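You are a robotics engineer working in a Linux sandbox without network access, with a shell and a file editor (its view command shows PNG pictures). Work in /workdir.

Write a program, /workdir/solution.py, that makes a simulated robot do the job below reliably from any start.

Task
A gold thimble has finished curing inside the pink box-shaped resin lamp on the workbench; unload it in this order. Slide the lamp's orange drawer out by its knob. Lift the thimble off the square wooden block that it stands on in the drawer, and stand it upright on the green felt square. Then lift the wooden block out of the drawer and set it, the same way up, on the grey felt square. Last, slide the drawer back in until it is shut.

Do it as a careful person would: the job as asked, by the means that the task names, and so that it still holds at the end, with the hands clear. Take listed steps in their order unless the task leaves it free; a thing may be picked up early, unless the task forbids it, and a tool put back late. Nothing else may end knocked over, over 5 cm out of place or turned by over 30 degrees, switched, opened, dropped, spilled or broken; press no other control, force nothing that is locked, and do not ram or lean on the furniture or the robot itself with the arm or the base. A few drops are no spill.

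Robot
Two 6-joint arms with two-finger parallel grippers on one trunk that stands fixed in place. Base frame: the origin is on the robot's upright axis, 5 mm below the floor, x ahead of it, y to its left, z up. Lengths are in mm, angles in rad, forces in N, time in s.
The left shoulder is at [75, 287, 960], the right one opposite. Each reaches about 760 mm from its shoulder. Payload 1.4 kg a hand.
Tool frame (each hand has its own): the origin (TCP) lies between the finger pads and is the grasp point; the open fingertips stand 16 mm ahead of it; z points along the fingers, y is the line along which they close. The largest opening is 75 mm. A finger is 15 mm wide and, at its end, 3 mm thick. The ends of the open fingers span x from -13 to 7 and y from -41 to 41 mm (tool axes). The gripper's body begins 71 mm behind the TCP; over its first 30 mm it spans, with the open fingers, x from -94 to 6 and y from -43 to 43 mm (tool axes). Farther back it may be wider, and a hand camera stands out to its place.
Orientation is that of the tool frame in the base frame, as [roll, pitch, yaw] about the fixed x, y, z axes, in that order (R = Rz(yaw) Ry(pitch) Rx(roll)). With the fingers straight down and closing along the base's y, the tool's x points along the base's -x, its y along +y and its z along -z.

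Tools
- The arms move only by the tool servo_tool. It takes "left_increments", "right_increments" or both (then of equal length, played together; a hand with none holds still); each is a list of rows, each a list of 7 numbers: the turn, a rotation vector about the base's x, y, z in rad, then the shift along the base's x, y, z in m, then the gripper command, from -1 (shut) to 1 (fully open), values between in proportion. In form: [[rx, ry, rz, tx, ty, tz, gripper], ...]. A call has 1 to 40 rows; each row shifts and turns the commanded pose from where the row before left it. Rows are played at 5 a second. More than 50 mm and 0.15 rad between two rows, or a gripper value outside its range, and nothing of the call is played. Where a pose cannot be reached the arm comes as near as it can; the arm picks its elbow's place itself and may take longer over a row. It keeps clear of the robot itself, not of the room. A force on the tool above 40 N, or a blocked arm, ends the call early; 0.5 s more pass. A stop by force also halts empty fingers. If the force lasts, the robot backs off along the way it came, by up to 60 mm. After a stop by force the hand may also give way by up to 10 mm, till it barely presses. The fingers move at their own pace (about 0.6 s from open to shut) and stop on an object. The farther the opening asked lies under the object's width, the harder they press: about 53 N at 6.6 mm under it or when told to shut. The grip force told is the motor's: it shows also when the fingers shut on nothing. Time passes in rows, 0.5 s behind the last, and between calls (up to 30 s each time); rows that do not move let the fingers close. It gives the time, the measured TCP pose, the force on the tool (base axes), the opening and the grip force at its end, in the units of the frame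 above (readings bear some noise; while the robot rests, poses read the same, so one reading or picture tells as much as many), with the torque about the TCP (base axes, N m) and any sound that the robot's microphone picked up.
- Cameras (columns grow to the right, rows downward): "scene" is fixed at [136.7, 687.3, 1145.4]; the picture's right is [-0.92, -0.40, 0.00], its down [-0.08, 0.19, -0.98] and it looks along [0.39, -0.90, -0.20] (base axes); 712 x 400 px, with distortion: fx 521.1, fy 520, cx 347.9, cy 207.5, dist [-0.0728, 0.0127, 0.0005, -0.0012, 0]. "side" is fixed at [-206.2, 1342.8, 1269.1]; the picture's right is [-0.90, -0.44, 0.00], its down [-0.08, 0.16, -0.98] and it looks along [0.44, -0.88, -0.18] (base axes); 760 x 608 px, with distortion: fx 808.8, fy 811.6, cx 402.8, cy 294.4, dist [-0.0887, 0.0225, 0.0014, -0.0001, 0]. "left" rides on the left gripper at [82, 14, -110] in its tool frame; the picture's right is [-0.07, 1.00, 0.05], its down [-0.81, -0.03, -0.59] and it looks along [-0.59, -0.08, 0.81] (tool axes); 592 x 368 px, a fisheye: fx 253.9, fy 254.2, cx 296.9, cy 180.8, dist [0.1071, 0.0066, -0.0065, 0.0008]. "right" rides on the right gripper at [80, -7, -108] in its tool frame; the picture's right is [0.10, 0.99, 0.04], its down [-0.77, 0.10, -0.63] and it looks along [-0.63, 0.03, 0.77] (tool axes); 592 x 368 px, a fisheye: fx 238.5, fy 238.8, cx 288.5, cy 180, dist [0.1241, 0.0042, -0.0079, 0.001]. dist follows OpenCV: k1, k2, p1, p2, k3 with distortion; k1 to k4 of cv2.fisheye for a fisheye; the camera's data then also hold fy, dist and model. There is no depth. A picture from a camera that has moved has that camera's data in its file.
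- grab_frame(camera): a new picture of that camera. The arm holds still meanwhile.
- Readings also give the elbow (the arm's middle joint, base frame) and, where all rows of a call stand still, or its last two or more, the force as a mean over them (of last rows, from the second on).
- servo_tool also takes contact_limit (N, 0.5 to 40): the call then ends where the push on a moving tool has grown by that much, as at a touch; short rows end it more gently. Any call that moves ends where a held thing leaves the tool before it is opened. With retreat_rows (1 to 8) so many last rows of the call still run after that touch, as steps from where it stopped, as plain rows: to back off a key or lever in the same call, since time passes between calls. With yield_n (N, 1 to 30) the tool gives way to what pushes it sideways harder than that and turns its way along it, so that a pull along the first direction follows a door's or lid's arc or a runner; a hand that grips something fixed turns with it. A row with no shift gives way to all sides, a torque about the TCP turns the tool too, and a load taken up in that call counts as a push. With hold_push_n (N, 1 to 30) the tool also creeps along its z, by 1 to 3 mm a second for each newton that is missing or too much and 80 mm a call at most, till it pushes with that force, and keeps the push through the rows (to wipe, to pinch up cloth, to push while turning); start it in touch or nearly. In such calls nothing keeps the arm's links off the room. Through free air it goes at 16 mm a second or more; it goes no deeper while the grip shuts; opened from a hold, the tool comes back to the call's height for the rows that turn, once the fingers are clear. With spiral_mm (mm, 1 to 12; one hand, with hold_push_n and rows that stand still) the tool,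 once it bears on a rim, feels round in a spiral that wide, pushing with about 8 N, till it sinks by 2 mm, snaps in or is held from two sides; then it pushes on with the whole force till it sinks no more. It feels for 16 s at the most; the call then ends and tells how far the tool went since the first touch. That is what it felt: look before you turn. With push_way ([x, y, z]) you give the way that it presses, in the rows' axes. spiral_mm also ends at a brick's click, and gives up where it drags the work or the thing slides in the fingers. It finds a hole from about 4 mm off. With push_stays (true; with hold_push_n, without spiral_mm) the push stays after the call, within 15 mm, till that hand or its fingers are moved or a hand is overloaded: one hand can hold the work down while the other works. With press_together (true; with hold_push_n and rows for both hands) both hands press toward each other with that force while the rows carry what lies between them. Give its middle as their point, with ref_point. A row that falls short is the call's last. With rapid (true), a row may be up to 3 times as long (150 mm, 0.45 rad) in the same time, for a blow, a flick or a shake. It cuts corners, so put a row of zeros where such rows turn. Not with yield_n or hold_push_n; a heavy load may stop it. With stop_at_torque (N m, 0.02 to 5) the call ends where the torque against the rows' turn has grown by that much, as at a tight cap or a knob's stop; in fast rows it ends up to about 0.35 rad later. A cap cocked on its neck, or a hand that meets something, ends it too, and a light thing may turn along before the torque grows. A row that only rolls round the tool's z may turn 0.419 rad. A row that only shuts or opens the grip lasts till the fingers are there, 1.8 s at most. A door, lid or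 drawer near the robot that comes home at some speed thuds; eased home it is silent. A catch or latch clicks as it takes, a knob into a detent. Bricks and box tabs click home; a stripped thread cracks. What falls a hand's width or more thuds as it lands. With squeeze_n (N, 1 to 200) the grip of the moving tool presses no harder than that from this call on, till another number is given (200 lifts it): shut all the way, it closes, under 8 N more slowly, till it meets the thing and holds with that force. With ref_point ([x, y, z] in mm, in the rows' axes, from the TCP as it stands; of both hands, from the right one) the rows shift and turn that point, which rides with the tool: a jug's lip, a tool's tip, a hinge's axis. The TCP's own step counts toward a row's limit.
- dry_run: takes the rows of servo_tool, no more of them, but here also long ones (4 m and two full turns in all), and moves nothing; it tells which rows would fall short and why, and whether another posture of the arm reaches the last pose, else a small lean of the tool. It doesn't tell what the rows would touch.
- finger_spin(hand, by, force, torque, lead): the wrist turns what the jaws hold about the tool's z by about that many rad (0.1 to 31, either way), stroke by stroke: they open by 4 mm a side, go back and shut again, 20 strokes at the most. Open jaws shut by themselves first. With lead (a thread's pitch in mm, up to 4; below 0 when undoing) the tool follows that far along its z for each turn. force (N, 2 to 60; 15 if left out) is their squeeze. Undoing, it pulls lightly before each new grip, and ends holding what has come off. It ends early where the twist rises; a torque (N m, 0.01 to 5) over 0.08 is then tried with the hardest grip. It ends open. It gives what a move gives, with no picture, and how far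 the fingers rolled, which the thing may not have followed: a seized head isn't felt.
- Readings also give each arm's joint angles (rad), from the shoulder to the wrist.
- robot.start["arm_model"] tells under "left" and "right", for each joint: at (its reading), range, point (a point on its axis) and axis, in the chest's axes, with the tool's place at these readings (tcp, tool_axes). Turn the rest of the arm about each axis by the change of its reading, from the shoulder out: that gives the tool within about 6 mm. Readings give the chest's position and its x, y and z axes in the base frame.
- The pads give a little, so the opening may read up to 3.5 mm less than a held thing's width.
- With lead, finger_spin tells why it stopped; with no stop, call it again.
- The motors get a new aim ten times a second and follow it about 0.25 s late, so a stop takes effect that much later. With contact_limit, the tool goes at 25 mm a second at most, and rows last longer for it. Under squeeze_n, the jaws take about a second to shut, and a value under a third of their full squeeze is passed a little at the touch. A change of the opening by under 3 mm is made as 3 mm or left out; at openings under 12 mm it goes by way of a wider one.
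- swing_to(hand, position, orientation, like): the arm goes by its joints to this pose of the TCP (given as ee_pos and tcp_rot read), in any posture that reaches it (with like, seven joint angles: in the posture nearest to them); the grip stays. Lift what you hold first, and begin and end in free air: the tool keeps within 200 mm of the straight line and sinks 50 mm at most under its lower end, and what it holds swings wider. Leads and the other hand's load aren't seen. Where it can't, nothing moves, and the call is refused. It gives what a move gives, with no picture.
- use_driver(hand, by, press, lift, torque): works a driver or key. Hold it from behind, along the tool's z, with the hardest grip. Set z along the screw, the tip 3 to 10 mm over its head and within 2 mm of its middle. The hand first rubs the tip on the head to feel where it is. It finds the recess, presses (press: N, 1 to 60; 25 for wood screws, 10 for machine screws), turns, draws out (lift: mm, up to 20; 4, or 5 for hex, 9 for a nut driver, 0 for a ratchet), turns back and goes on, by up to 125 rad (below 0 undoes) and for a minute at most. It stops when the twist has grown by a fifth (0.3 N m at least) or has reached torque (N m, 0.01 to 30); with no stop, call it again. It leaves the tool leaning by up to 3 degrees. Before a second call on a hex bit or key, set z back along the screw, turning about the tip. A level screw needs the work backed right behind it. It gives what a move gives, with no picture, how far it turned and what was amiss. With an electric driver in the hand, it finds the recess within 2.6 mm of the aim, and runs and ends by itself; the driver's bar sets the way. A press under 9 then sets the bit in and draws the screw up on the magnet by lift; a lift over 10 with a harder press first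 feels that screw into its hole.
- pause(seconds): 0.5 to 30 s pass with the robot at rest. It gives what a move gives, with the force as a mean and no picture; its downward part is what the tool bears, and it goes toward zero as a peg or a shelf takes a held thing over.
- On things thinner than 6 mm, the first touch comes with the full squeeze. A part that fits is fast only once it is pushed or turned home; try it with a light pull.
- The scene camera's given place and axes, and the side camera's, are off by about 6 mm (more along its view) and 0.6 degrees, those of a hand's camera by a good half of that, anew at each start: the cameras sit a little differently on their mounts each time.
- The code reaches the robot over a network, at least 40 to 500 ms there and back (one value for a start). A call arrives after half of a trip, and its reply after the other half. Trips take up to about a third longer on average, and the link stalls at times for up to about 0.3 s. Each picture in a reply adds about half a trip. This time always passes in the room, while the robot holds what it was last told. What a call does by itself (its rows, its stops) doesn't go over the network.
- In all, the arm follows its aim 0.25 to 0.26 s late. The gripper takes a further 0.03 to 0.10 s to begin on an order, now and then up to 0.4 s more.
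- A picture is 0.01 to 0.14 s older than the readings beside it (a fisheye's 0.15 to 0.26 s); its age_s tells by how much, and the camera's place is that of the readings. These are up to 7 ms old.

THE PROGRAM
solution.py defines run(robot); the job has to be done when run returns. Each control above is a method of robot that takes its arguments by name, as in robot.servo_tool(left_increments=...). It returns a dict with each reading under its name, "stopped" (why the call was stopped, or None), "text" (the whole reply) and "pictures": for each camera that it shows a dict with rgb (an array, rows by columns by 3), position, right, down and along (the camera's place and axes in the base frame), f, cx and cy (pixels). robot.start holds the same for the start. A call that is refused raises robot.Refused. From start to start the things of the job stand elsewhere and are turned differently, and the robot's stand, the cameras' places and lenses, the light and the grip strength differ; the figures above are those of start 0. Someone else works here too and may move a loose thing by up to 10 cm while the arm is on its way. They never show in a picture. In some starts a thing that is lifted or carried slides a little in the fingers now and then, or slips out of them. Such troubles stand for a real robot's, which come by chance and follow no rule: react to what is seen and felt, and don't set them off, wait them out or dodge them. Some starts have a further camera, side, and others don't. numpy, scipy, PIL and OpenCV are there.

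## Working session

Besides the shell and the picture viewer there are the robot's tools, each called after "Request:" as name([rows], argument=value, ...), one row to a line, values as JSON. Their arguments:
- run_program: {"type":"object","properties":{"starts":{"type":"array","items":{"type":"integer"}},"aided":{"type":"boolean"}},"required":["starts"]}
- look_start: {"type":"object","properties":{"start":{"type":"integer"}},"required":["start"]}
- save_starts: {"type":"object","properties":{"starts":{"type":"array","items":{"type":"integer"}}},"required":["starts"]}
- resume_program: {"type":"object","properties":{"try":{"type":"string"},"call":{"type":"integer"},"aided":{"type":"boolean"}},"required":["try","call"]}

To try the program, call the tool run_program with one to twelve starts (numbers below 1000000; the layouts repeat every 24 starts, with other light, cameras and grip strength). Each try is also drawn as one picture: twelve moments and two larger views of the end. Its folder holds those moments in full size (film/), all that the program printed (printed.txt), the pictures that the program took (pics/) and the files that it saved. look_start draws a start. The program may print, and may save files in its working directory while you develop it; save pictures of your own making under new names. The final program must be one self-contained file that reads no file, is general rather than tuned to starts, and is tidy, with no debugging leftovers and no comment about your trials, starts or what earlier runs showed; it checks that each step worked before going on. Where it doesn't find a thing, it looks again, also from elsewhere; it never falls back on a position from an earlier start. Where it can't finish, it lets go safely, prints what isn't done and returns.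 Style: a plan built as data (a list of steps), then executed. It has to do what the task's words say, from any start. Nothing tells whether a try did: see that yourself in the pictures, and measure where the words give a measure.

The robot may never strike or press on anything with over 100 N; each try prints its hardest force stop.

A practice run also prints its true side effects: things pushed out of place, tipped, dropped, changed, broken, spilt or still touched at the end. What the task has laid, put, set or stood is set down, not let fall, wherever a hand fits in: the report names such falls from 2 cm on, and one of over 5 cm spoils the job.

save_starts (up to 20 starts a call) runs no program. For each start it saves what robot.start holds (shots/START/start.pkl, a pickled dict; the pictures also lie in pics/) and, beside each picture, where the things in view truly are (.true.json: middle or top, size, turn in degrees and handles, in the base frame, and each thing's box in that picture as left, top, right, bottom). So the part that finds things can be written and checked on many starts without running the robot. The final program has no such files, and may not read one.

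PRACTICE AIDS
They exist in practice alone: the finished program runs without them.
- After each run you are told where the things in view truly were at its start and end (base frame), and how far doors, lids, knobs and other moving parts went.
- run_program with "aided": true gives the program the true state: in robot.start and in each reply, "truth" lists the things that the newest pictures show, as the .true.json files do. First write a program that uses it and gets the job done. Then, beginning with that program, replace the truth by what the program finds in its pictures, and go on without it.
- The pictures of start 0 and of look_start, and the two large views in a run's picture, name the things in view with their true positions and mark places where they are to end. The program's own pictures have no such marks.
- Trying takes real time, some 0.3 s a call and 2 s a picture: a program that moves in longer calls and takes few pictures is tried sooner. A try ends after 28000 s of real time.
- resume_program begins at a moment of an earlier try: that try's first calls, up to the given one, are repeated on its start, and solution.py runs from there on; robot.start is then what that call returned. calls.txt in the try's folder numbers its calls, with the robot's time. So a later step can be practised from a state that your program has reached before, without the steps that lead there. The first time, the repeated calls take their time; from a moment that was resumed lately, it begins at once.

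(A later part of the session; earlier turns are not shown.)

Request:
run_program(starts=[1018,1022,1025,1027,1029,1034])

```text
start 1018: the program ran to its end; ended at 251 s after 161 calls; force stops 0; side effects: none; picture: runs/026_start1018/film.png
truly, at the start (base frame, mm): resin lamp tray middle [733.0, 90.0, 880.0], slid to 0.0 (shut 0.0, open 105.0); thimble middle [738.0, 91.0, 910.0], turned -84.0 degrees; felt patch middle [500.0, -93.0, 864.0], turned 39.0 degrees; printing block middle [738.0, 91.0, 886.0], turned -84.0 degrees; felt patch middle [526.0, 289.0, 864.0], turned 74.0 degrees; chipboard tag middle [507.0, -359.0, 862.0], turned -79.0 degrees; rubber stamp middle [603.0, -362.0, 896.0], turned -111.0 degrees; felt flower middle [428.0, 269.0, 863.0], turned -83.0 degrees; tape cassette middle [636.0, -257.0, 869.0], turned -129.0 degrees; resin pendant middle [450.0, 85.0, 864.0], turned -122.0 degrees; sign board middle [558.0, -534.0, 867.0], turned -84.0 degrees; resin pendant middle [455.0, 10.0, 864.0], turned -90.0 degrees; wooden tag middle [440.0, 435.0, 863.0], turned -121.0 degrees; ink pad middle [739.0, -347.0, 867.0], turned -129.0 degrees; stamps drawer middle [672.0, -440.0, 725.0], slid to 0.0 (shut 0.0, open 328.0); label printer print key middle [727.0, -167.0, 912.0], slid to -0.0 (shut 0.0, open 3.0)
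truly, at the end (base frame, mm): resin lamp tray middle [733.0, 91.0, 880.0], slid to 0.0 (shut 0.0, open 105.0); thimble middle [501.0, -94.0, 878.0], turned -104.0 degrees; felt patch middle [500.0, -93.0, 864.0], turned 39.0 degrees; printing block middle [526.0, 289.0, 878.0], turned -89.0 degrees; felt patch middle [526.0, 289.0, 864.0], turned 74.0 degrees; felt flower middle [428.0, 269.0, 863.0], turned -83.0 degrees; resin pendant middle [450.0, 85.0, 864.0], turned -122.0 degrees; chipboard tag middle [507.0, -359.0, 862.0], turned -79.0 degrees; wooden tag middle [440.0, 435.0, 863.0], turned -121.0 degrees; resin pendant middle [455.0, 10.0, 864.0], turned -90.0 degrees; rubber stamp middle [603.0, -362.0, 896.0], turned -111.0 degrees; glue gun dock power switch middle [647.0, 272.0, 885.0], turned to -10.0 degrees (shut -10.0, open 10.0); tape cassette middle [636.0, -257.0, 869.0], turned -129.0 degrees; glue gun trigger middle [694.0, 307.0, 960.0], slid to -0.0 (shut 0.0, open 9.0); glue gun middle [718.0, 310.0, 950.0], turned -84.0 degrees; glue gun dock middle [689.0, 307.0, 881.0], turned -84.0 degrees
truly, parts that move: resin lamp tray slides from 0 (shut) to 105 (open) mm: 0 at the start, 0 to 103.8 on the way, 0 at the end; stamps drawer slides from 0 (shut) to 328 (open) mm: 0 at the start, 0 to 0 on the way, 0 at the end; label printer print key slides from 0 (shut) to 3 (open) mm: -0 at the start, -0 to -0 on the way, -0 at the end; glue gun dock power switch turns from -10 (shut) to 10 (open) degrees: -10 at the start, -10 to -10 on the way, -10 at the end; glue gun trigger slides from 0 (shut) to 9 (open) mm: -0 at the start, -0 to -0 on the way, -0 at the end; label printer text key slides from 0 (shut) to 3 (open) mm: -0 at the start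, -0 to -0 on the way, -0 at the end; resin lamp start key slides from 0 (shut) to 3 (open) mm: -0 at the start, -0 to -0 on the way, -0 at the end
Done: find the lamp and the felts
Done: slide the drawer out
Done: stand the thimble on the green felt
Done: set the block on the grey felt
Done: see that the block does not overhang its felt
Done: slide the drawer shut
Done: see that the thimble still stands on its felt
Done: see that the block is still on its felt

start 1022: the program ran to its end; ended at 233 s after 181 calls; force stops 0; side effects: none; picture: runs/026_start1022/film.png
truly, at the start (base frame, mm): resin lamp tray middle [739.0, -8.0, 889.0], slid to 0.0 (shut 0.0, open 105.0); felt patch middle [471.0, -156.0, 873.0], turned -6.0 degrees; felt patch middle [540.0, 220.0, 873.0], turned -69.0 degrees; felt flower middle [460.0, 197.0, 872.0], turned -86.0 degrees; resin pendant middle [466.0, -63.0, 873.0], turned -120.0 degrees; resin pendant middle [456.0, 0.0, 873.0], turned -147.0 degrees; wooden tag middle [476.0, 323.0, 872.0], turned -42.0 degrees; glue gun dock power switch middle [668.0, 180.0, 894.0], turned to -10.0 degrees (shut -10.0, open 10.0); tape cassette middle [550.0, -316.0, 878.0], turned -87.0 degrees; glue gun trigger middle [718.0, 212.0, 969.0], slid to -0.0 (shut 0.0, open 9.0); chipboard tag middle [477.0, -440.0, 871.0], turned -94.0 degrees; glue gun dock middle [713.0, 211.0, 890.0], turned -88.0 degrees
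truly, at the end (base frame, mm): resin lamp tray middle [720.0, -14.0, 889.0], slid to 0.0 (shut 0.0, open 105.0); thimble middle [471.0, -155.0, 887.0], turned -95.0 degrees; felt patch middle [471.0, -156.0, 873.0], turned -6.0 degrees; printing block middle [542.0, 222.0, 887.0], turned -98.0 degrees; felt patch middle [540.0, 220.0, 873.0], turned -69.0 degrees; felt flower middle [460.0, 197.0, 872.0], turned -86.0 degrees; wooden tag middle [476.0, 323.0, 872.0], turned -42.0 degrees; tape cassette middle [550.0, -316.0, 878.0], turned -87.0 degrees; resin pendant middle [466.0, -63.0, 873.0], turned -120.0 degrees; chipboard tag middle [477.0, -440.0, 871.0], turned -94.0 degrees; resin pendant middle [456.0, 0.0, 873.0], turned -147.0 degrees; rubber stamp middle [571.0, -434.0, 905.0], turned -141.0 degrees; glue gun dock power switch middle [668.0, 180.0, 894.0], turned to -10.0 degrees (shut -10.0, open 10.0); glue gun trigger middle [718.0, 212.0, 969.0], slid to -0.0 (shut 0.0, open 9.0); label printer print key middle [714.0, -264.0, 921.0], slid to -0.0 (shut 0.0, open 3.0); label printer text key middle [711.0, -194.0, 921.0], slid to -0.0 (shut 0.0, open 3.0)
truly, parts that move: resin lamp tray slides from 0 (shut) to 105 (open) mm: 0 at the start, 0 to 105 on the way, 0 at the end; glue gun dock power switch turns from -10 (shut) to 10 (open) degrees: -10 at the start, -10 to -10 on the way, -10 at the end; glue gun trigger slides from 0 (shut) to 9 (open) mm: -0 at the start, -0 to -0 on the way, -0 at the end; embosser crank turns from 0 (shut) to 1080 (open) degrees: 0 at the start, 0 to 0 on the way, 0 at the end; embosser roller turns from 0 (shut) to 360 (open) degrees: 0 at the start, 0 to 0 on the way, 0 at the end; label printer print key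 slides from 0 (shut) to 3 (open) mm: -0 at the start, -0 to -0 on the way, -0 at the end; label printer text key slides from 0 (shut) to 3 (open) mm: -0 at the start, -0 to -0 on the way, -0 at the end; resin lamp start key slides from 0 (shut) to 3 (open) mm: -0 at the start, -0 to -0 on the way, -0 at the end
Done: find the lamp and the felts
Trouble with 'slide the drawer out': the lamp goes along with the drawer
Done: slide the drawer out
Done: stand the thimble on the green felt
Done: set the block on the grey felt
Done: see that the block does not overhang its felt
Done: slide the drawer shut
Done: see that the thimble still stands on its felt
Done: see that the block is still on its felt

start 1025: the program ran to its end; ended at 200 s after 153 calls; force stops 0; side effects: none; picture: runs/026_start1025/film.png
truly, at the start (base frame, mm): resin lamp tray middle [680.0, -50.0, 874.0], slid to 0.0 (shut 0.0, open 105.0); thimble middle [686.0, -51.0, 904.0], turned -95.0 degrees; felt patch middle [492.0, -56.0, 858.0], turned -86.0 degrees; printing block middle [686.0, -51.0, 880.0], turned -95.0 degrees; felt patch middle [483.0, 98.0, 858.0], turned -48.0 degrees; resin pendant middle [405.0, -63.0, 859.0], turned -95.0 degrees; resin pendant middle [399.0, 3.0, 859.0], turned -126.0 degrees; felt flower middle [432.0, 199.0, 858.0], turned -93.0 degrees; tape cassette middle [428.0, -341.0, 863.0], turned -88.0 degrees; chipboard tag middle [402.0, -415.0, 857.0], turned -92.0 degrees; wooden tag middle [467.0, 322.0, 858.0], turned -37.0 degrees; label printer text key middle [630.0, -232.0, 907.0], slid to -0.0 (shut 0.0, open 3.0); rubber stamp middle [541.0, -405.0, 890.0], turned -153.0 degrees; label printer print key middle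 [624.0, -302.0, 907.0], slid to -0.0 (shut 0.0, open 3.0); resin lamp start key middle [671.0, -100.0, 947.0], slid to -0.0 (shut 0.0, open 3.0); glue gun dock power switch middle [631.0, 144.0, 880.0], turned to -10.0 degrees (shut -10.0, open 10.0)
truly, at the end (base frame, mm): resin lamp tray middle [680.0, -49.0, 874.0], slid to 0.0 (shut 0.0, open 105.0); thimble middle [490.0, -58.0, 872.0], turned -98.0 degrees; felt patch middle [492.0, -56.0, 858.0], turned -86.0 degrees; printing block middle [484.0, 99.0, 873.0], turned -49.0 degrees; felt patch middle [483.0, 98.0, 858.0], turned -48.0 degrees; felt flower middle [432.0, 199.0, 858.0], turned -93.0 degrees; tape cassette middle [428.0, -341.0, 863.0], turned -88.0 degrees; wooden tag middle [467.0, 322.0, 858.0], turned -37.0 degrees; resin pendant middle [405.0, -63.0, 859.0], turned -95.0 degrees; chipboard tag middle [402.0, -415.0, 857.0], turned -92.0 degrees; rubber stamp middle [541.0, -405.0, 890.0], turned -153.0 degrees; label printer text key middle [630.0, -232.0, 907.0], slid to -0.0 (shut 0.0, open 3.0); label printer print key middle [624.0, -302.0, 907.0], slid to -0.0 (shut 0.0, open 3.0); resin pendant middle [399.0, 3.0, 859.0], turned -126.0 degrees; glue gun dock power switch middle [631.0, 144.0, 880.0], turned to -10.0 degrees (shut -10.0, open 10.0); glue gun trigger middle [684.0, 170.0, 955.0], slid to -0.0 (shut 0.0, open 9.0)
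truly, parts that move: resin lamp tray slides from 0 (shut) to 105 (open) mm: 0 at the start, 0 to 103.5 on the way, 0 at the end; label printer text key slides from 0 (shut) to 3 (open) mm: -0 at the start, -0 to -0 on the way, -0 at the end; label printer print key slides from 0 (shut) to 3 (open) mm: -0 at the start, -0 to -0 on the way, -0 at the end; resin lamp start key slides from 0 (shut) to 3 (open) mm: -0 at the start, -0 to -0 on the way, -0 at the end; glue gun dock power switch turns from -10 (shut) to 10 (open) degrees: -10 at the start, -10 to -10 on the way, -10 at the end; glue gun trigger slides from 0 (shut) to 9 (open) mm: -0 at the start, -0 to -0 on the way, -0 at the end; embosser crank turns from 0 (shut) to 1080 (open) degrees: 0 at the start, 0 to 0 on the way, 0 at the end
Done: find the lamp and the felts
Done: slide the drawer out
Done: stand the thimble on the green felt
Done: set the block on the grey felt
Done: see that the block does not overhang its felt
Done: slide the drawer shut
Done: see that the thimble still stands on its felt
Done: see that the block is still on its felt

start 1027: the program ran to its end; ended at 257 s after 144 calls; force stops 0; side effects: none; picture: runs/026_start1027/film.png
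truly, at the start (base frame, mm): resin lamp tray middle [731.0, 35.0, 886.0], slid to 0.0 (shut 0.0, open 105.0); thimble middle [737.0, 36.0, 914.0], turned -83.0 degrees; felt patch middle [574.0, 8.0, 870.0], turned -10.0 degrees; printing block middle [737.0, 36.0, 892.0], turned -83.0 degrees; felt patch middle [521.0, 218.0, 870.0], turned -96.0 degrees; felt flower middle [428.0, 210.0, 869.0], turned -82.0 degrees; resin pendant middle [467.0, 29.0, 870.0], turned -132.0 degrees; resin pendant middle [477.0, -32.0, 870.0], turned -84.0 degrees; wooden tag middle [411.0, 374.0, 869.0], turned -107.0 degrees; glue gun dock power switch middle [645.0, 216.0, 891.0], turned to -10.0 degrees (shut -10.0, open 10.0); glue gun trigger middle [692.0, 252.0, 966.0], slid to -0.0 (shut 0.0, open 9.0); tape cassette middle [567.0, -362.0, 875.0], turned -48.0 degrees; glue gun dock middle [687.0, 251.0, 887.0], turned -83.0 degrees; glue gun middle [717.0, 255.0, 956.0], turned -83.0 degrees
truly, at the end (base frame, mm): resin lamp tray middle [731.0, 35.0, 886.0], slid to 0.0 (shut 0.0, open 105.0); thimble middle [551.0, 10.0, 883.0], turned -95.0 degrees; felt patch middle [574.0, 8.0, 870.0], turned -10.0 degrees; printing block middle [522.0, 217.0, 884.0], turned -99.0 degrees; felt patch middle [521.0, 218.0, 870.0], turned -96.0 degrees; felt flower middle [428.0, 210.0, 869.0], turned -82.0 degrees; wooden tag middle [411.0, 374.0, 869.0], turned -107.0 degrees; resin pendant middle [477.0, -32.0, 870.0], turned -84.0 degrees; tape cassette middle [567.0, -362.0, 875.0], turned -48.0 degrees; resin pendant middle [467.0, 29.0, 870.0], turned -132.0 degrees; glue gun dock power switch middle [645.0, 216.0, 891.0], turned to -10.0 degrees (shut -10.0, open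 10.0); chipboard tag middle [531.0, -441.0, 868.0], turned -75.0 degrees; glue gun trigger middle [692.0, 252.0, 966.0], slid to -0.0 (shut 0.0, open 9.0); glue gun middle [717.0, 255.0, 956.0], turned -83.0 degrees; rubber stamp middle [621.0, -442.0, 902.0], turned -89.0 degrees; glue gun dock middle [687.0, 251.0, 887.0], turned -83.0 degrees
truly, parts that move: resin lamp tray slides from 0 (shut) to 105 (open) mm: 0 at the start, 0 to 104.2 on the way, 0 at the end; glue gun dock power switch turns from -10 (shut) to 10 (open) degrees: -10 at the start, -10 to -10 on the way, -10 at the end; glue gun trigger slides from 0 (shut) to 9 (open) mm: -0 at the start, -0 to -0 on the way, -0 at the end; embosser crank turns from 0 (shut) to 1080 (open) degrees: 0 at the start, 0 to 0 on the way, 0 at the end; resin lamp start key slides from 0 (shut) to 3 (open) mm: -0 at the start, -0 to -0 on the way, -0 at the end; label printer text key slides from 0 (shut) to 3 (open) mm: -0 at the start, -0 to -0 on the way, -0 at the end; label printer print key slides from 0 (shut) to 3 (open) mm: -0 at the start, -0 to -0 on the way, -0 at the end; embosser roller turns from 0 (shut) to 360 (open) degrees: 0 at the start, 0 to 0 on the way, 0 at the end
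Done: find the lamp and the felts
Done: slide the drawer out
Done: stand the thimble on the green felt
Done: set the block on the grey felt
Done: see that the block does not overhang its felt
Done: slide the drawer shut
Done: see that the thimble still stands on its felt
Done: see that the block is still on its felt

start 1029: the program ran to its end; ended at 281 s after 213 calls; force stops 0; side effects: none; picture: runs/026_start1029/film.png
truly, at the start (base frame, mm): resin lamp tray middle [721.0, -42.0, 887.0], slid to 0.0 (shut 0.0, open 105.0); thimble middle [726.0, -43.0, 917.0], turned -95.0 degrees; felt patch middle [424.0, -167.0, 871.0], turned -103.0 degrees; printing block middle [726.0, -43.0, 893.0], turned -95.0 degrees; felt patch middle [549.0, 0.0, 871.0], turned -142.0 degrees; resin pendant middle [453.0, -68.0, 871.0], turned -96.0 degrees; resin pendant middle [445.0, 1.0, 871.0], turned -75.0 degrees; felt flower middle [478.0, 205.0, 870.0], turned -93.0 degrees; chipboard tag middle [411.0, -416.0, 869.0], turned -98.0 degrees; wooden tag middle [504.0, 259.0, 870.0], turned -61.0 degrees; tape cassette middle [503.0, -367.0, 876.0], turned -39.0 degrees; label printer text key middle [672.0, -224.0, 919.0], slid to -0.0 (shut 0.0, open 3.0); label printer print key middle [666.0, -294.0, 919.0], slid to -0.0 (shut 0.0, open 3.0); rubber stamp middle [607.0, -417.0, 903.0], turned -105.0 degrees; glue gun dock power switch middle [671.0, 152.0, 892.0], turned to -10.0 degrees (shut -10.0, open 10.0); resin lamp start key middle [712.0, -92.0, 959.0], slid to -0.0 (shut 0.0, open 3.0)
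truly, at the end (base frame, mm): resin lamp tray middle [718.0, -44.0, 887.0], slid to 0.0 (shut 0.0, open 105.0); thimble middle [424.0, -168.0, 885.0], turned -97.0 degrees; felt patch middle [424.0, -167.0, 871.0], turned -103.0 degrees; printing block middle [545.0, 4.0, 885.0], turned -123.0 degrees; felt patch middle [549.0, 0.0, 871.0], turned -142.0 degrees; felt flower middle [478.0, 205.0, 870.0], turned -93.0 degrees; wooden tag middle [504.0, 259.0, 870.0], turned -61.0 degrees; chipboard tag middle [411.0, -416.0, 869.0], turned -98.0 degrees; tape cassette middle [503.0, -367.0, 876.0], turned -39.0 degrees; resin pendant middle [453.0, -68.0, 871.0], turned -96.0 degrees; resin pendant middle [445.0, 1.0, 871.0], turned -75.0 degrees; label printer print key middle [666.0, -294.0, 919.0], slid to -0.0 (shut 0.0, open 3.0); glue gun dock power switch middle [671.0, 152.0, 892.0], turned to -10.0 degrees (shut -10.0, open 10.0); label printer text key middle [672.0, -224.0, 919.0], slid to -0.0 (shut 0.0, open 3.0); rubber stamp middle [607.0, -417.0, 903.0], turned -105.0 degrees; glue gun trigger middle [724.0, 178.0, 967.0], slid to -0.0 (shut 0.0, open 9.0)
truly, parts that move: resin lamp tray slides from 0 (shut) to 105 (open) mm: 0 at the start, 0 to 105 on the way, 0 at the end; label printer text key slides from 0 (shut) to 3 (open) mm: -0 at the start, -0 to -0 on the way, -0 at the end; label printer print key slides from 0 (shut) to 3 (open) mm: -0 at the start, -0 to -0 on the way, -0 at the end; glue gun dock power switch turns from -10 (shut) to 10 (open) degrees: -10 at the start, -10 to -10 on the way, -10 at the end; resin lamp start key slides from 0 (shut) to 3 (open) mm: -0 at the start, -0 to -0 on the way, -0 at the end; glue gun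 trigger slides from 0 (shut) to 9 (open) mm: -0 at the start, -0 to -0 on the way, -0 at the end; embosser crank turns from 0 (shut) to 1080 (open) degrees: 0 at the start, 0 to 0 on the way, 0 at the end
Done: find the lamp and the felts
Done: slide the drawer out
Done: stand the thimble on the green felt
Done: set the block on the grey felt
Done: see that the block does not overhang its felt
Done: slide the drawer shut
Done: see that the thimble still stands on its felt
Done: see that the block is still on its felt

start 1034: the program ran to its end; ended at 322 s after 193 calls; force stops 0; side effects: print block tipped; picture: runs/026_start1034/film.png
truly, at the start (base frame, mm): resin lamp tray middle [669.0, -110.0, 876.0], slid to 0.0 (shut 0.0, open 105.0); felt patch middle [383.0, -257.0, 859.0], turned 39.0 degrees; printing block middle [674.0, -111.0, 882.0], turned -95.0 degrees; felt patch middle [520.0, 7.0, 859.0], turned 144.0 degrees; resin pendant middle [395.0, -140.0, 860.0], turned -41.0 degrees; resin pendant middle [392.0, -57.0, 860.0], turned -66.0 degrees; felt flower middle [421.0, 135.0, 859.0], turned -96.0 degrees; wooden tag middle [462.0, 216.0, 859.0], turned -62.0 degrees; tape cassette middle [460.0, -375.0, 865.0], turned -143.0 degrees; chipboard tag middle [353.0, -472.0, 858.0], turned -93.0 degrees; glue gun dock power switch middle [621.0, 85.0, 881.0], turned to -10.0 degrees (shut -10.0, open 10.0); label printer text key middle [619.0, -292.0, 908.0], slid to -0.0 (shut 0.0, open 3.0); resin lamp start key middle [660.0, -160.0, 948.0], slid to -0.0 (shut 0.0, open 3.0); label printer print key middle [613.0, -361.0, 908.0], slid to -0.0 (shut 0.0, open 3.0); glue gun trigger middle [673.0, 110.0,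 956.0], slid to -0.0 (shut 0.0, open 9.0); glue gun dock middle [668.0, 111.0, 877.0], turned -95.0 degrees
truly, at the end (base frame, mm): resin lamp tray middle [669.0, -110.0, 876.0], slid to 0.0 (shut 0.0, open 105.0); thimble middle [385.0, -258.0, 873.0], turned -134.0 degrees; felt patch middle [383.0, -257.0, 859.0], turned 39.0 degrees; printing block middle [519.0, 12.0, 874.0], turned -28.0 degrees; felt patch middle [520.0, 7.0, 859.0], turned 144.0 degrees; wooden tag middle [462.0, 216.0, 859.0], turned -62.0 degrees; felt flower middle [421.0, 135.0, 859.0], turned -96.0 degrees; resin pendant middle [395.0, -140.0, 860.0], turned -41.0 degrees; tape cassette middle [460.0, -375.0, 865.0], turned -143.0 degrees; resin pendant middle [392.0, -57.0, 860.0], turned -66.0 degrees; label printer text key middle [619.0, -292.0, 908.0], slid to -0.0 (shut 0.0, open 3.0); chipboard tag middle [353.0, -472.0, 858.0], turned -93.0 degrees; label printer print key middle [613.0, -361.0, 908.0], slid to -0.0 (shut 0.0, open 3.0); glue gun dock power switch middle [621.0, 85.0, 881.0], turned to -10.0 degrees (shut -10.0, open 10.0); glue gun trigger middle [673.0, 110.0, 956.0], slid to -0.0 (shut 0.0, open 9.0); leather patch middle [445.0, 491.0, 859.0], turned -95.0 degrees
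truly, parts that move: resin lamp tray slides from 0 (shut) to 105 (open) mm: 0 at the start, 0 to 104.3 on the way, 0 at the end; glue gun dock power switch turns from -10 (shut) to 10 (open) degrees: -10 at the start, -10 to -10 on the way, -10 at the end; label printer text key slides from 0 (shut) to 3 (open) mm: -0 at the start, -0 to -0 on the way, -0 at the end; resin lamp start key slides from 0 (shut) to 3 (open) mm: -0 at the start, -0 to -0 on the way, -0 at the end; label printer print key slides from 0 (shut) to 3 (open) mm: -0 at the start, -0 to -0 on the way, -0 at the end; glue gun trigger slides from 0 (shut) to 9 (open) mm: -0 at the start, -0 to -0 on the way, -0 at the end; embosser crank turns from 0 (shut) to 1080 (open) degrees: 0 at the start, 0 to 0 on the way, 0 at the end
Done: find the lamp and the felts
Done: slide the drawer out
Trouble with 'stand the thimble on the green felt': stopped in row 6 (right hand): the held thing left the tool; the commanded pose is now the measured one
Done: stand the thimble on the green felt
Trouble with 'set the block on the grey felt': stopped in row 19 (right hand): the held thing left the tool; the commanded pose is now the measured one
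Done: set the block on the grey felt
Done: see that the block does not overhang its felt
Done: slide the drawer shut
Done: see that the thimble still stands on its felt
Done: see that the block is still on its felt
```

```bash
cd /workdir && ls runs | tail -15 && ls runs/026_start1034 runs/026_start1034/pics | head -100 && cat runs/026_start1034/printed.txt && wc -l solution.py src/*.py && diff -rq src src_025
```

```text
024_start18
024_start261
024_start3
025_start1013
025_start1015
025_start1016
025_start1017
025_start1020
025_start1024
026_start1018
026_start1022
026_start1025
026_start1027
026_start1029
026_start1034
runs/026_start1034:
calls.txt
film
film.png
pics
printed.txt
solution.py

runs/026_start1034/pics:
000_left.json
000_left.png
000_right.json
000_right.png
000_scene.json
000_scene.png
000_side.json
000_side.png
002_left.json
002_left.png
005_right.json
005_right.png
007_left.json
007_left.png
010_left.json
010_left.png
012_left.json
012_left.png
019_left.json
019_left.png
021_right.json
021_right.png
024_right.json
024_right.png
026_right.json
026_right.png
031_right.json
031_right.png
032_left.json
032_left.png
035_right.json
035_right.png
036_left.json
036_left.png
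038_right.json
038_right.png
039_left.json
039_left.png
042_right.json
042_right.png
043_left.json
043_left.png
050_left.json
050_left.png
053_left.json
053_left.png
058_right.json
058_right.png
060_right.json
060_right.png
063_right.json
063_right.png
073_right.json
073_right.png
076_left.json
076_left.png
078_right.json
078_right.png
081_right.json
081_right.png
083_right.json
083_right.png
090_right.json
090_right.png
092_right.json
092_right.png
095_right.json
095_right.png
100_right.json
100_right.png
102_right.json
102_right.png
105_right.json
105_right.png
107_right.json
107_right.png
111_right.json
111_right.png
113_right.json
113_right.png
118_right.json
118_right.png
120_right.json
120_right.png
122_right.json
122_right.png
127_right.json
127_right.png
134_right.json
134_right.png
137_left.json
Done: find the lamp and the felts
Done: slide the drawer out
Trouble with 'stand the thimble on the green felt': stopped in row 6 (right hand): the held thing left the tool; the commanded pose is now the measured one
Done: stand the thimble on the green felt
Trouble with 'set the block on the grey felt': stopped in row 19 (right hand): the held thing left the tool; the commanded pose is now the measured one
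Done: set the block on the grey felt
Done: see that the block does not overhang its felt
Done: slide the drawer shut
Done: see that the thimble still stands on its felt
Done: see that the block is still on its felt
  1343 solution.py
    99 src/10_base.py
    52 src/15_shapes.py
   150 src/20_picture.py
   120 src/30_arm.py
   326 src/40_scene.py
   197 src/50_plan.py
   399 src/60_job.py
  2686 total
```

View /workdir/runs/026_start1034/film.png

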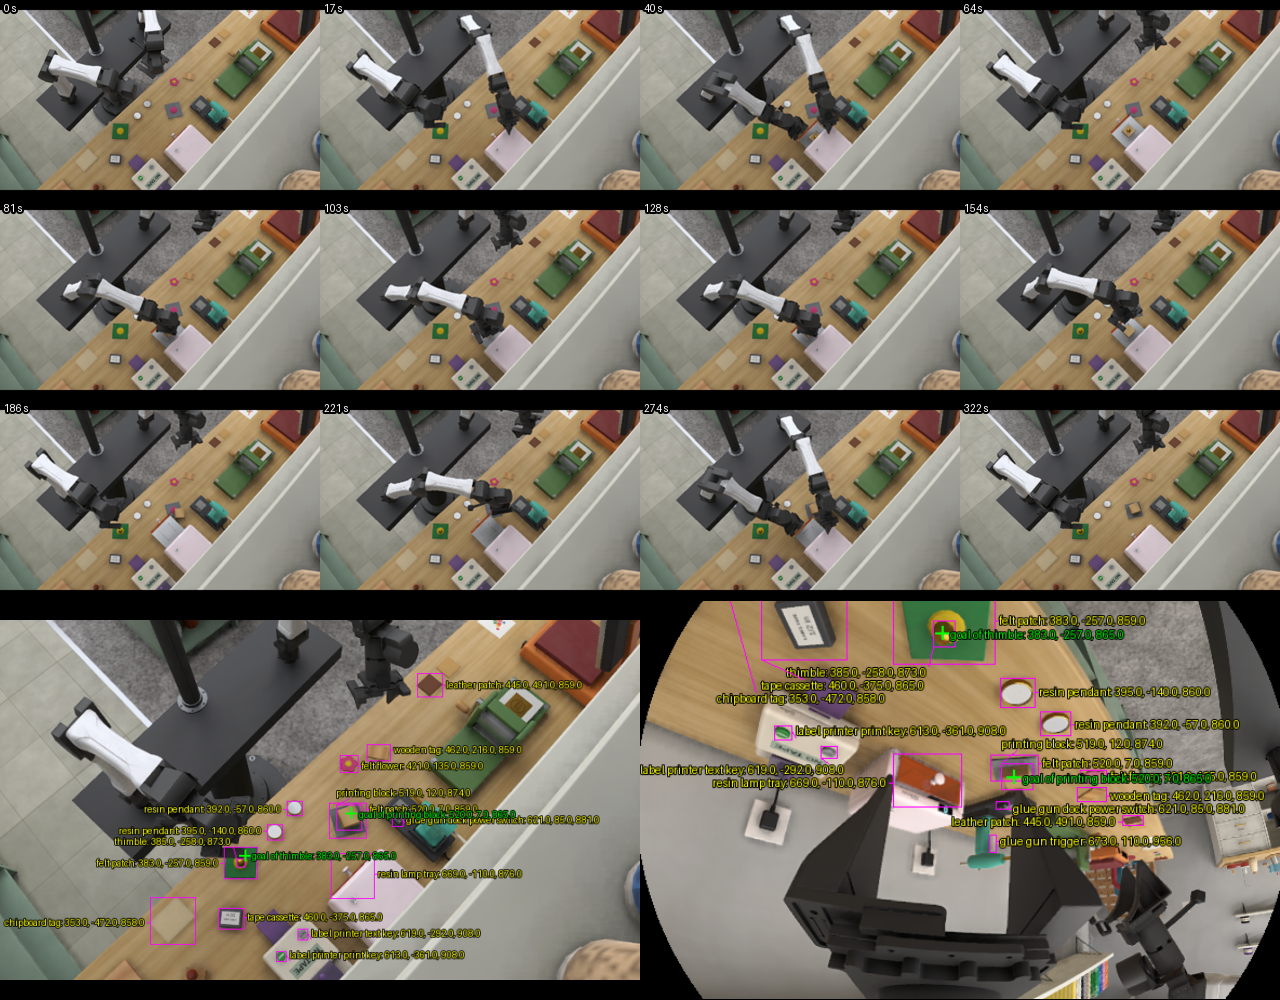

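```bash
cd /workdir && cut -c1-170 runs/026_start1034/calls.txt | sed -n 85,150p; cat src/10_base.py src/15_shapes.py
```

```text
85 140.8 s servo_tool
86 141.0 s grab_frame
87 143.7 s servo_tool
88 145.7 s servo_tool
89 146.0 s grab_frame
90 149.0 s servo_tool
91 149.3 s grab_frame
92 151.0 s servo_tool
93 153.8 s servo_tool
94 155.0 s servo_tool
95 155.3 s grab_frame
96 157.3 s servo_tool
97 157.6 s grab_frame
98 159.8 s servo_tool
99 160.1 s grab_frame
100 161.9 s servo_tool
101 164.7 s servo_tool
102 167.3 s servo_tool
103 167.6 s grab_frame
104 172.9 s servo_tool
105 174.7 s servo_tool
106 177.6 s servo_tool
107 179.2 s servo_tool
108 182.2 s servo_tool
109 182.5 s grab_frame
110 185.5 s servo_tool
111 185.8 s grab_frame
112 189.3 s servo_tool
113 189.6 s grab_frame
114 193.1 s servo_tool
115 193.4 s grab_frame
116 198.4 s servo_tool
117 198.7 s grab_frame
118 202.2 s servo_tool
119 204.8 s servo_tool
120 208.0 s servo_tool
121 209.2 s servo_tool
122 209.6 s grab_frame
123 211.5 s servo_tool
124 211.8 s grab_frame
125 213.8 s servo_tool
126 214.2 s grab_frame
127 215.8 s servo_tool
128 218.8 s servo_tool
129 221.4 s servo_tool
130 221.7 s grab_frame
131 224.5 s servo_tool
132 224.8 s grab_frame
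133 227.9 s servo_tool
134 228.2 s grab_frame
135 230.7 s servo_tool
136 231.0 s grab_frame
137 233.3 s servo_tool
138 235.3 s servo_tool
139 235.6 s grab_frame
140 239.5 s servo_tool
141 239.8 s grab_frame
142 245.7 s servo_tool
143 246.0 s grab_frame
144 248.0 s servo_tool
145 248.3 s grab_frame
146 249.8 s servo_tool
147 250.2 s grab_frame
148 251.7 s servo_tool
149 252.9 s servo_tool
150 255.6 s servo_tool
"""Unload the resin lamp: drawer out, thimble onto the green felt, block onto the grey felt, drawer shut.

The hands' cameras guide every move: one Kalman filter lays models of the things on their outlines in the pictures,
and so learns both where the things are and how far each hand is off its readings. The lamp stands loose, so the left
hand steadies it while the right one works the drawer. The steps are listed in PLAN, at the end of this file.
"""

from functools import cached_property
from itertools import combinations, product

import cv2
import numpy as np
from scipy.ndimage import gaussian_filter1d, map_coordinates
from scipy.spatial.transform import Rotation

X, Y, Z = np.eye(3)
DEG = np.pi / 180


class Failed(Exception):
    """A step did not come about."""


# ---------------------------------------------------------------- geometry

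def turn(vector):
    """Rotation matrix of a rotation vector."""
    return cv2.Rodrigues(np.asarray(vector, float))[0]


def turn_between(start, end):
    """Rotation vector, in base axes, that leads from one orientation to another."""
    return Rotation.from_matrix(end @ start.T).as_rotvec()


def unit(vectors):
    return vectors / (np.linalg.norm(vectors, axis=-1, keepdims=True) + 1e-12)


def heading(vector):
    return np.arctan2(vector[1], vector[0]) / DEG


def hand_axes(pitch, yaw):
    """Tool axes with the fingers raised by pitch from straight down, pointing along yaw (degrees)."""
    return turn(Z * yaw * DEG) @ turn(-Y * pitch * DEG) @ np.diag([-1.0, 1.0, -1.0])


class Pose:
    """A frame; `@` chains it with another frame or applies it to points."""

    def __init__(self, position=(0, 0, 0), axes=np.eye(3)):
        self.position, self.axes = np.asarray(position, float), axes

    def __matmul__(self, other):
        if isinstance(other, Pose):
            return Pose(self @ other.position, self.axes @ other.axes)
        return np.asarray(other) @ self.axes.T + self.position

    def inverse(self):
        return Pose(-self.position @ self.axes, self.axes.T)

    def moved(self, shift):
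        return Pose(self.position + shift, self.axes)

    def toward(self, other, share):
        return Pose(self.position + share * (other.position - self.position),
                    turn(share * turn_between(self.axes, other.axes)) @ self.axes)


def path(poses, stride):
    """Poses on the straight lines through these, at most `stride` mm (or stride / 300 rad) apart."""
    steps = poses[:1]
    for start, end in zip(poses, poses[1:]):
        length = max(np.linalg.norm(end.position - start.position),
                     300 * np.linalg.norm(turn_between(start.axes, end.axes)))
        steps += [start.toward(end, share) for share in np.linspace(0, 1, int(length / stride) + 2)[1:]]
    return steps


def corners(low, high):
    return np.array([[x, y, z] for x in (low[0], high[0]) for y in (low[1], high[1])
                     for z in (low[2], high[2])], float)


def lathe(profile, count=20):
    """Points of a body that is round about z, from (radius, height) pairs."""
    angles = np.arange(count) * 2 * np.pi / count
    return np.vstack([np.c_[r * np.cos(angles), r * np.sin(angles), np.full(count, h)] for r, h in profile])


def silhouette(points):
    """Indices of the points, given in a camera's axes, that go round a convex body's outline."""
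    ahead = unit(unit(points).sum(0))
    side = unit(np.cross(ahead, Y))
    flat = points @ np.c_[side, np.cross(ahead, side)] / np.maximum(points @ ahead, 1)[:, None]
    return cv2.convexHull((flat * 1000).astype(np.float32), clockwise=True, returnPoints=False)[:, 0]


# ---------------------------------------------------------------- shapes (mm)

class Shape:
    """Convex parts whose outlines bound a colour region; the last `holes` of them lie outside it."""

    def __init__(self, *parts, holes=0):
        self.points = np.vstack(parts)
        self.parts = np.split(np.arange(len(self.points)), np.cumsum([len(part) for part in parts])[:-1])
        self.senses = [1] * (len(parts) - holes) + [-1] * holes

    def edges(self, seen):
        """Start and end indices of the outline's edges, for the points as a camera sees them."""
        loops = [part[silhouette(seen[part])][::sense] for part, sense in zip(self.parts, self.senses)]
        return np.concatenate(loops), np.concatenate([np.roll(loop, -1) for loop in loops])


# The lamp's frame lies on the bench under the shut drawer's knob, x into the lamp, y to the left.
# The drawer's frame slides with the knob. Every other thing's frame is the middle of its foot.
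KNOB = np.array([1.4, 0, 34.3])
NEST = np.array([76, 0, 13.0])
NEST_RIM_WIDTH = 65
FRONT_PLATE = ([21.5, -71.2, 8.2], [23.7, 71.2, 58.4])
HOUSING = ([25, -91, 0], [187, 91, 90])
BLOCK = ([-25, -25, 0], [25, 25, 24])
TRAY = ([22, -72, 7], [160, 72, 13])
PATCH = ([-39, -39, 0], [39, 39, 6])
BENCH = ([250, -500, -50], [850, 500, 0])
LYING_TILT = 99    # degrees from upright, of the tapered thimble on its side
FINGERTIP = np.array([6.0, 0, 16])
FINGER_OUTLINE = np.array([[-34.1, 0, -21.6], [-6.7, 0, 14.8], [4.9, 0, 16], [5.8, 2.6, 16],
                           [6.3, 7.3, -12.2], [6.3, 14.3, -29]])
BLOCK_EDGES = np.array([np.linspace(a, b, 11)[1::2] for a, b in combinations(corners(*BLOCK), 2)
                        if (a != b).sum() == 1])
BLOCK_INSIDE = np.mgrid[-20:21:20, -20:21:20, 4:21:16].reshape(3, -1).T
ARC = np.c_[np.cos(np.arange(-75, 76, 25) * DEG), np.sin(np.arange(-75, 76, 25) * DEG)]
FELT = Shape(corners([-39, -39, 0], [39, 39, 4]), corners([-39, -39, 3.9], [39, 39, 4]))
SHAPES = {
    "drawer": Shape(corners(*FRONT_PLATE), lathe(ARC * (11.1, 6.2))[:, [2, 0, 1]] + KNOB,
                    lathe([(6.5, 18), (6.5, 20)])[:, [2, 0, 1]] + KNOB, holes=2),
    "lamp": Shape(corners([26.4, 22.5, 67.9], [26.5, 57.8, 82.9])),
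    "green felt": FELT,
    "grey felt": FELT,
    "thimble": Shape(lathe([(9.3, 0), (9.5, 1.5), (6.9, 18.5), (4.5, 20.8), (1.5, 22.4)])),
    "block": Shape(corners(*BLOCK)),
}


def fingers(opening):
    sides = [(FINGER_OUTLINE + Y * opening / 2) * (1, side, 1) for side in (1, -1)]
    return Shape(*[line[i:i + 2] for line in sides for i in range(len(line) - 1)])
```

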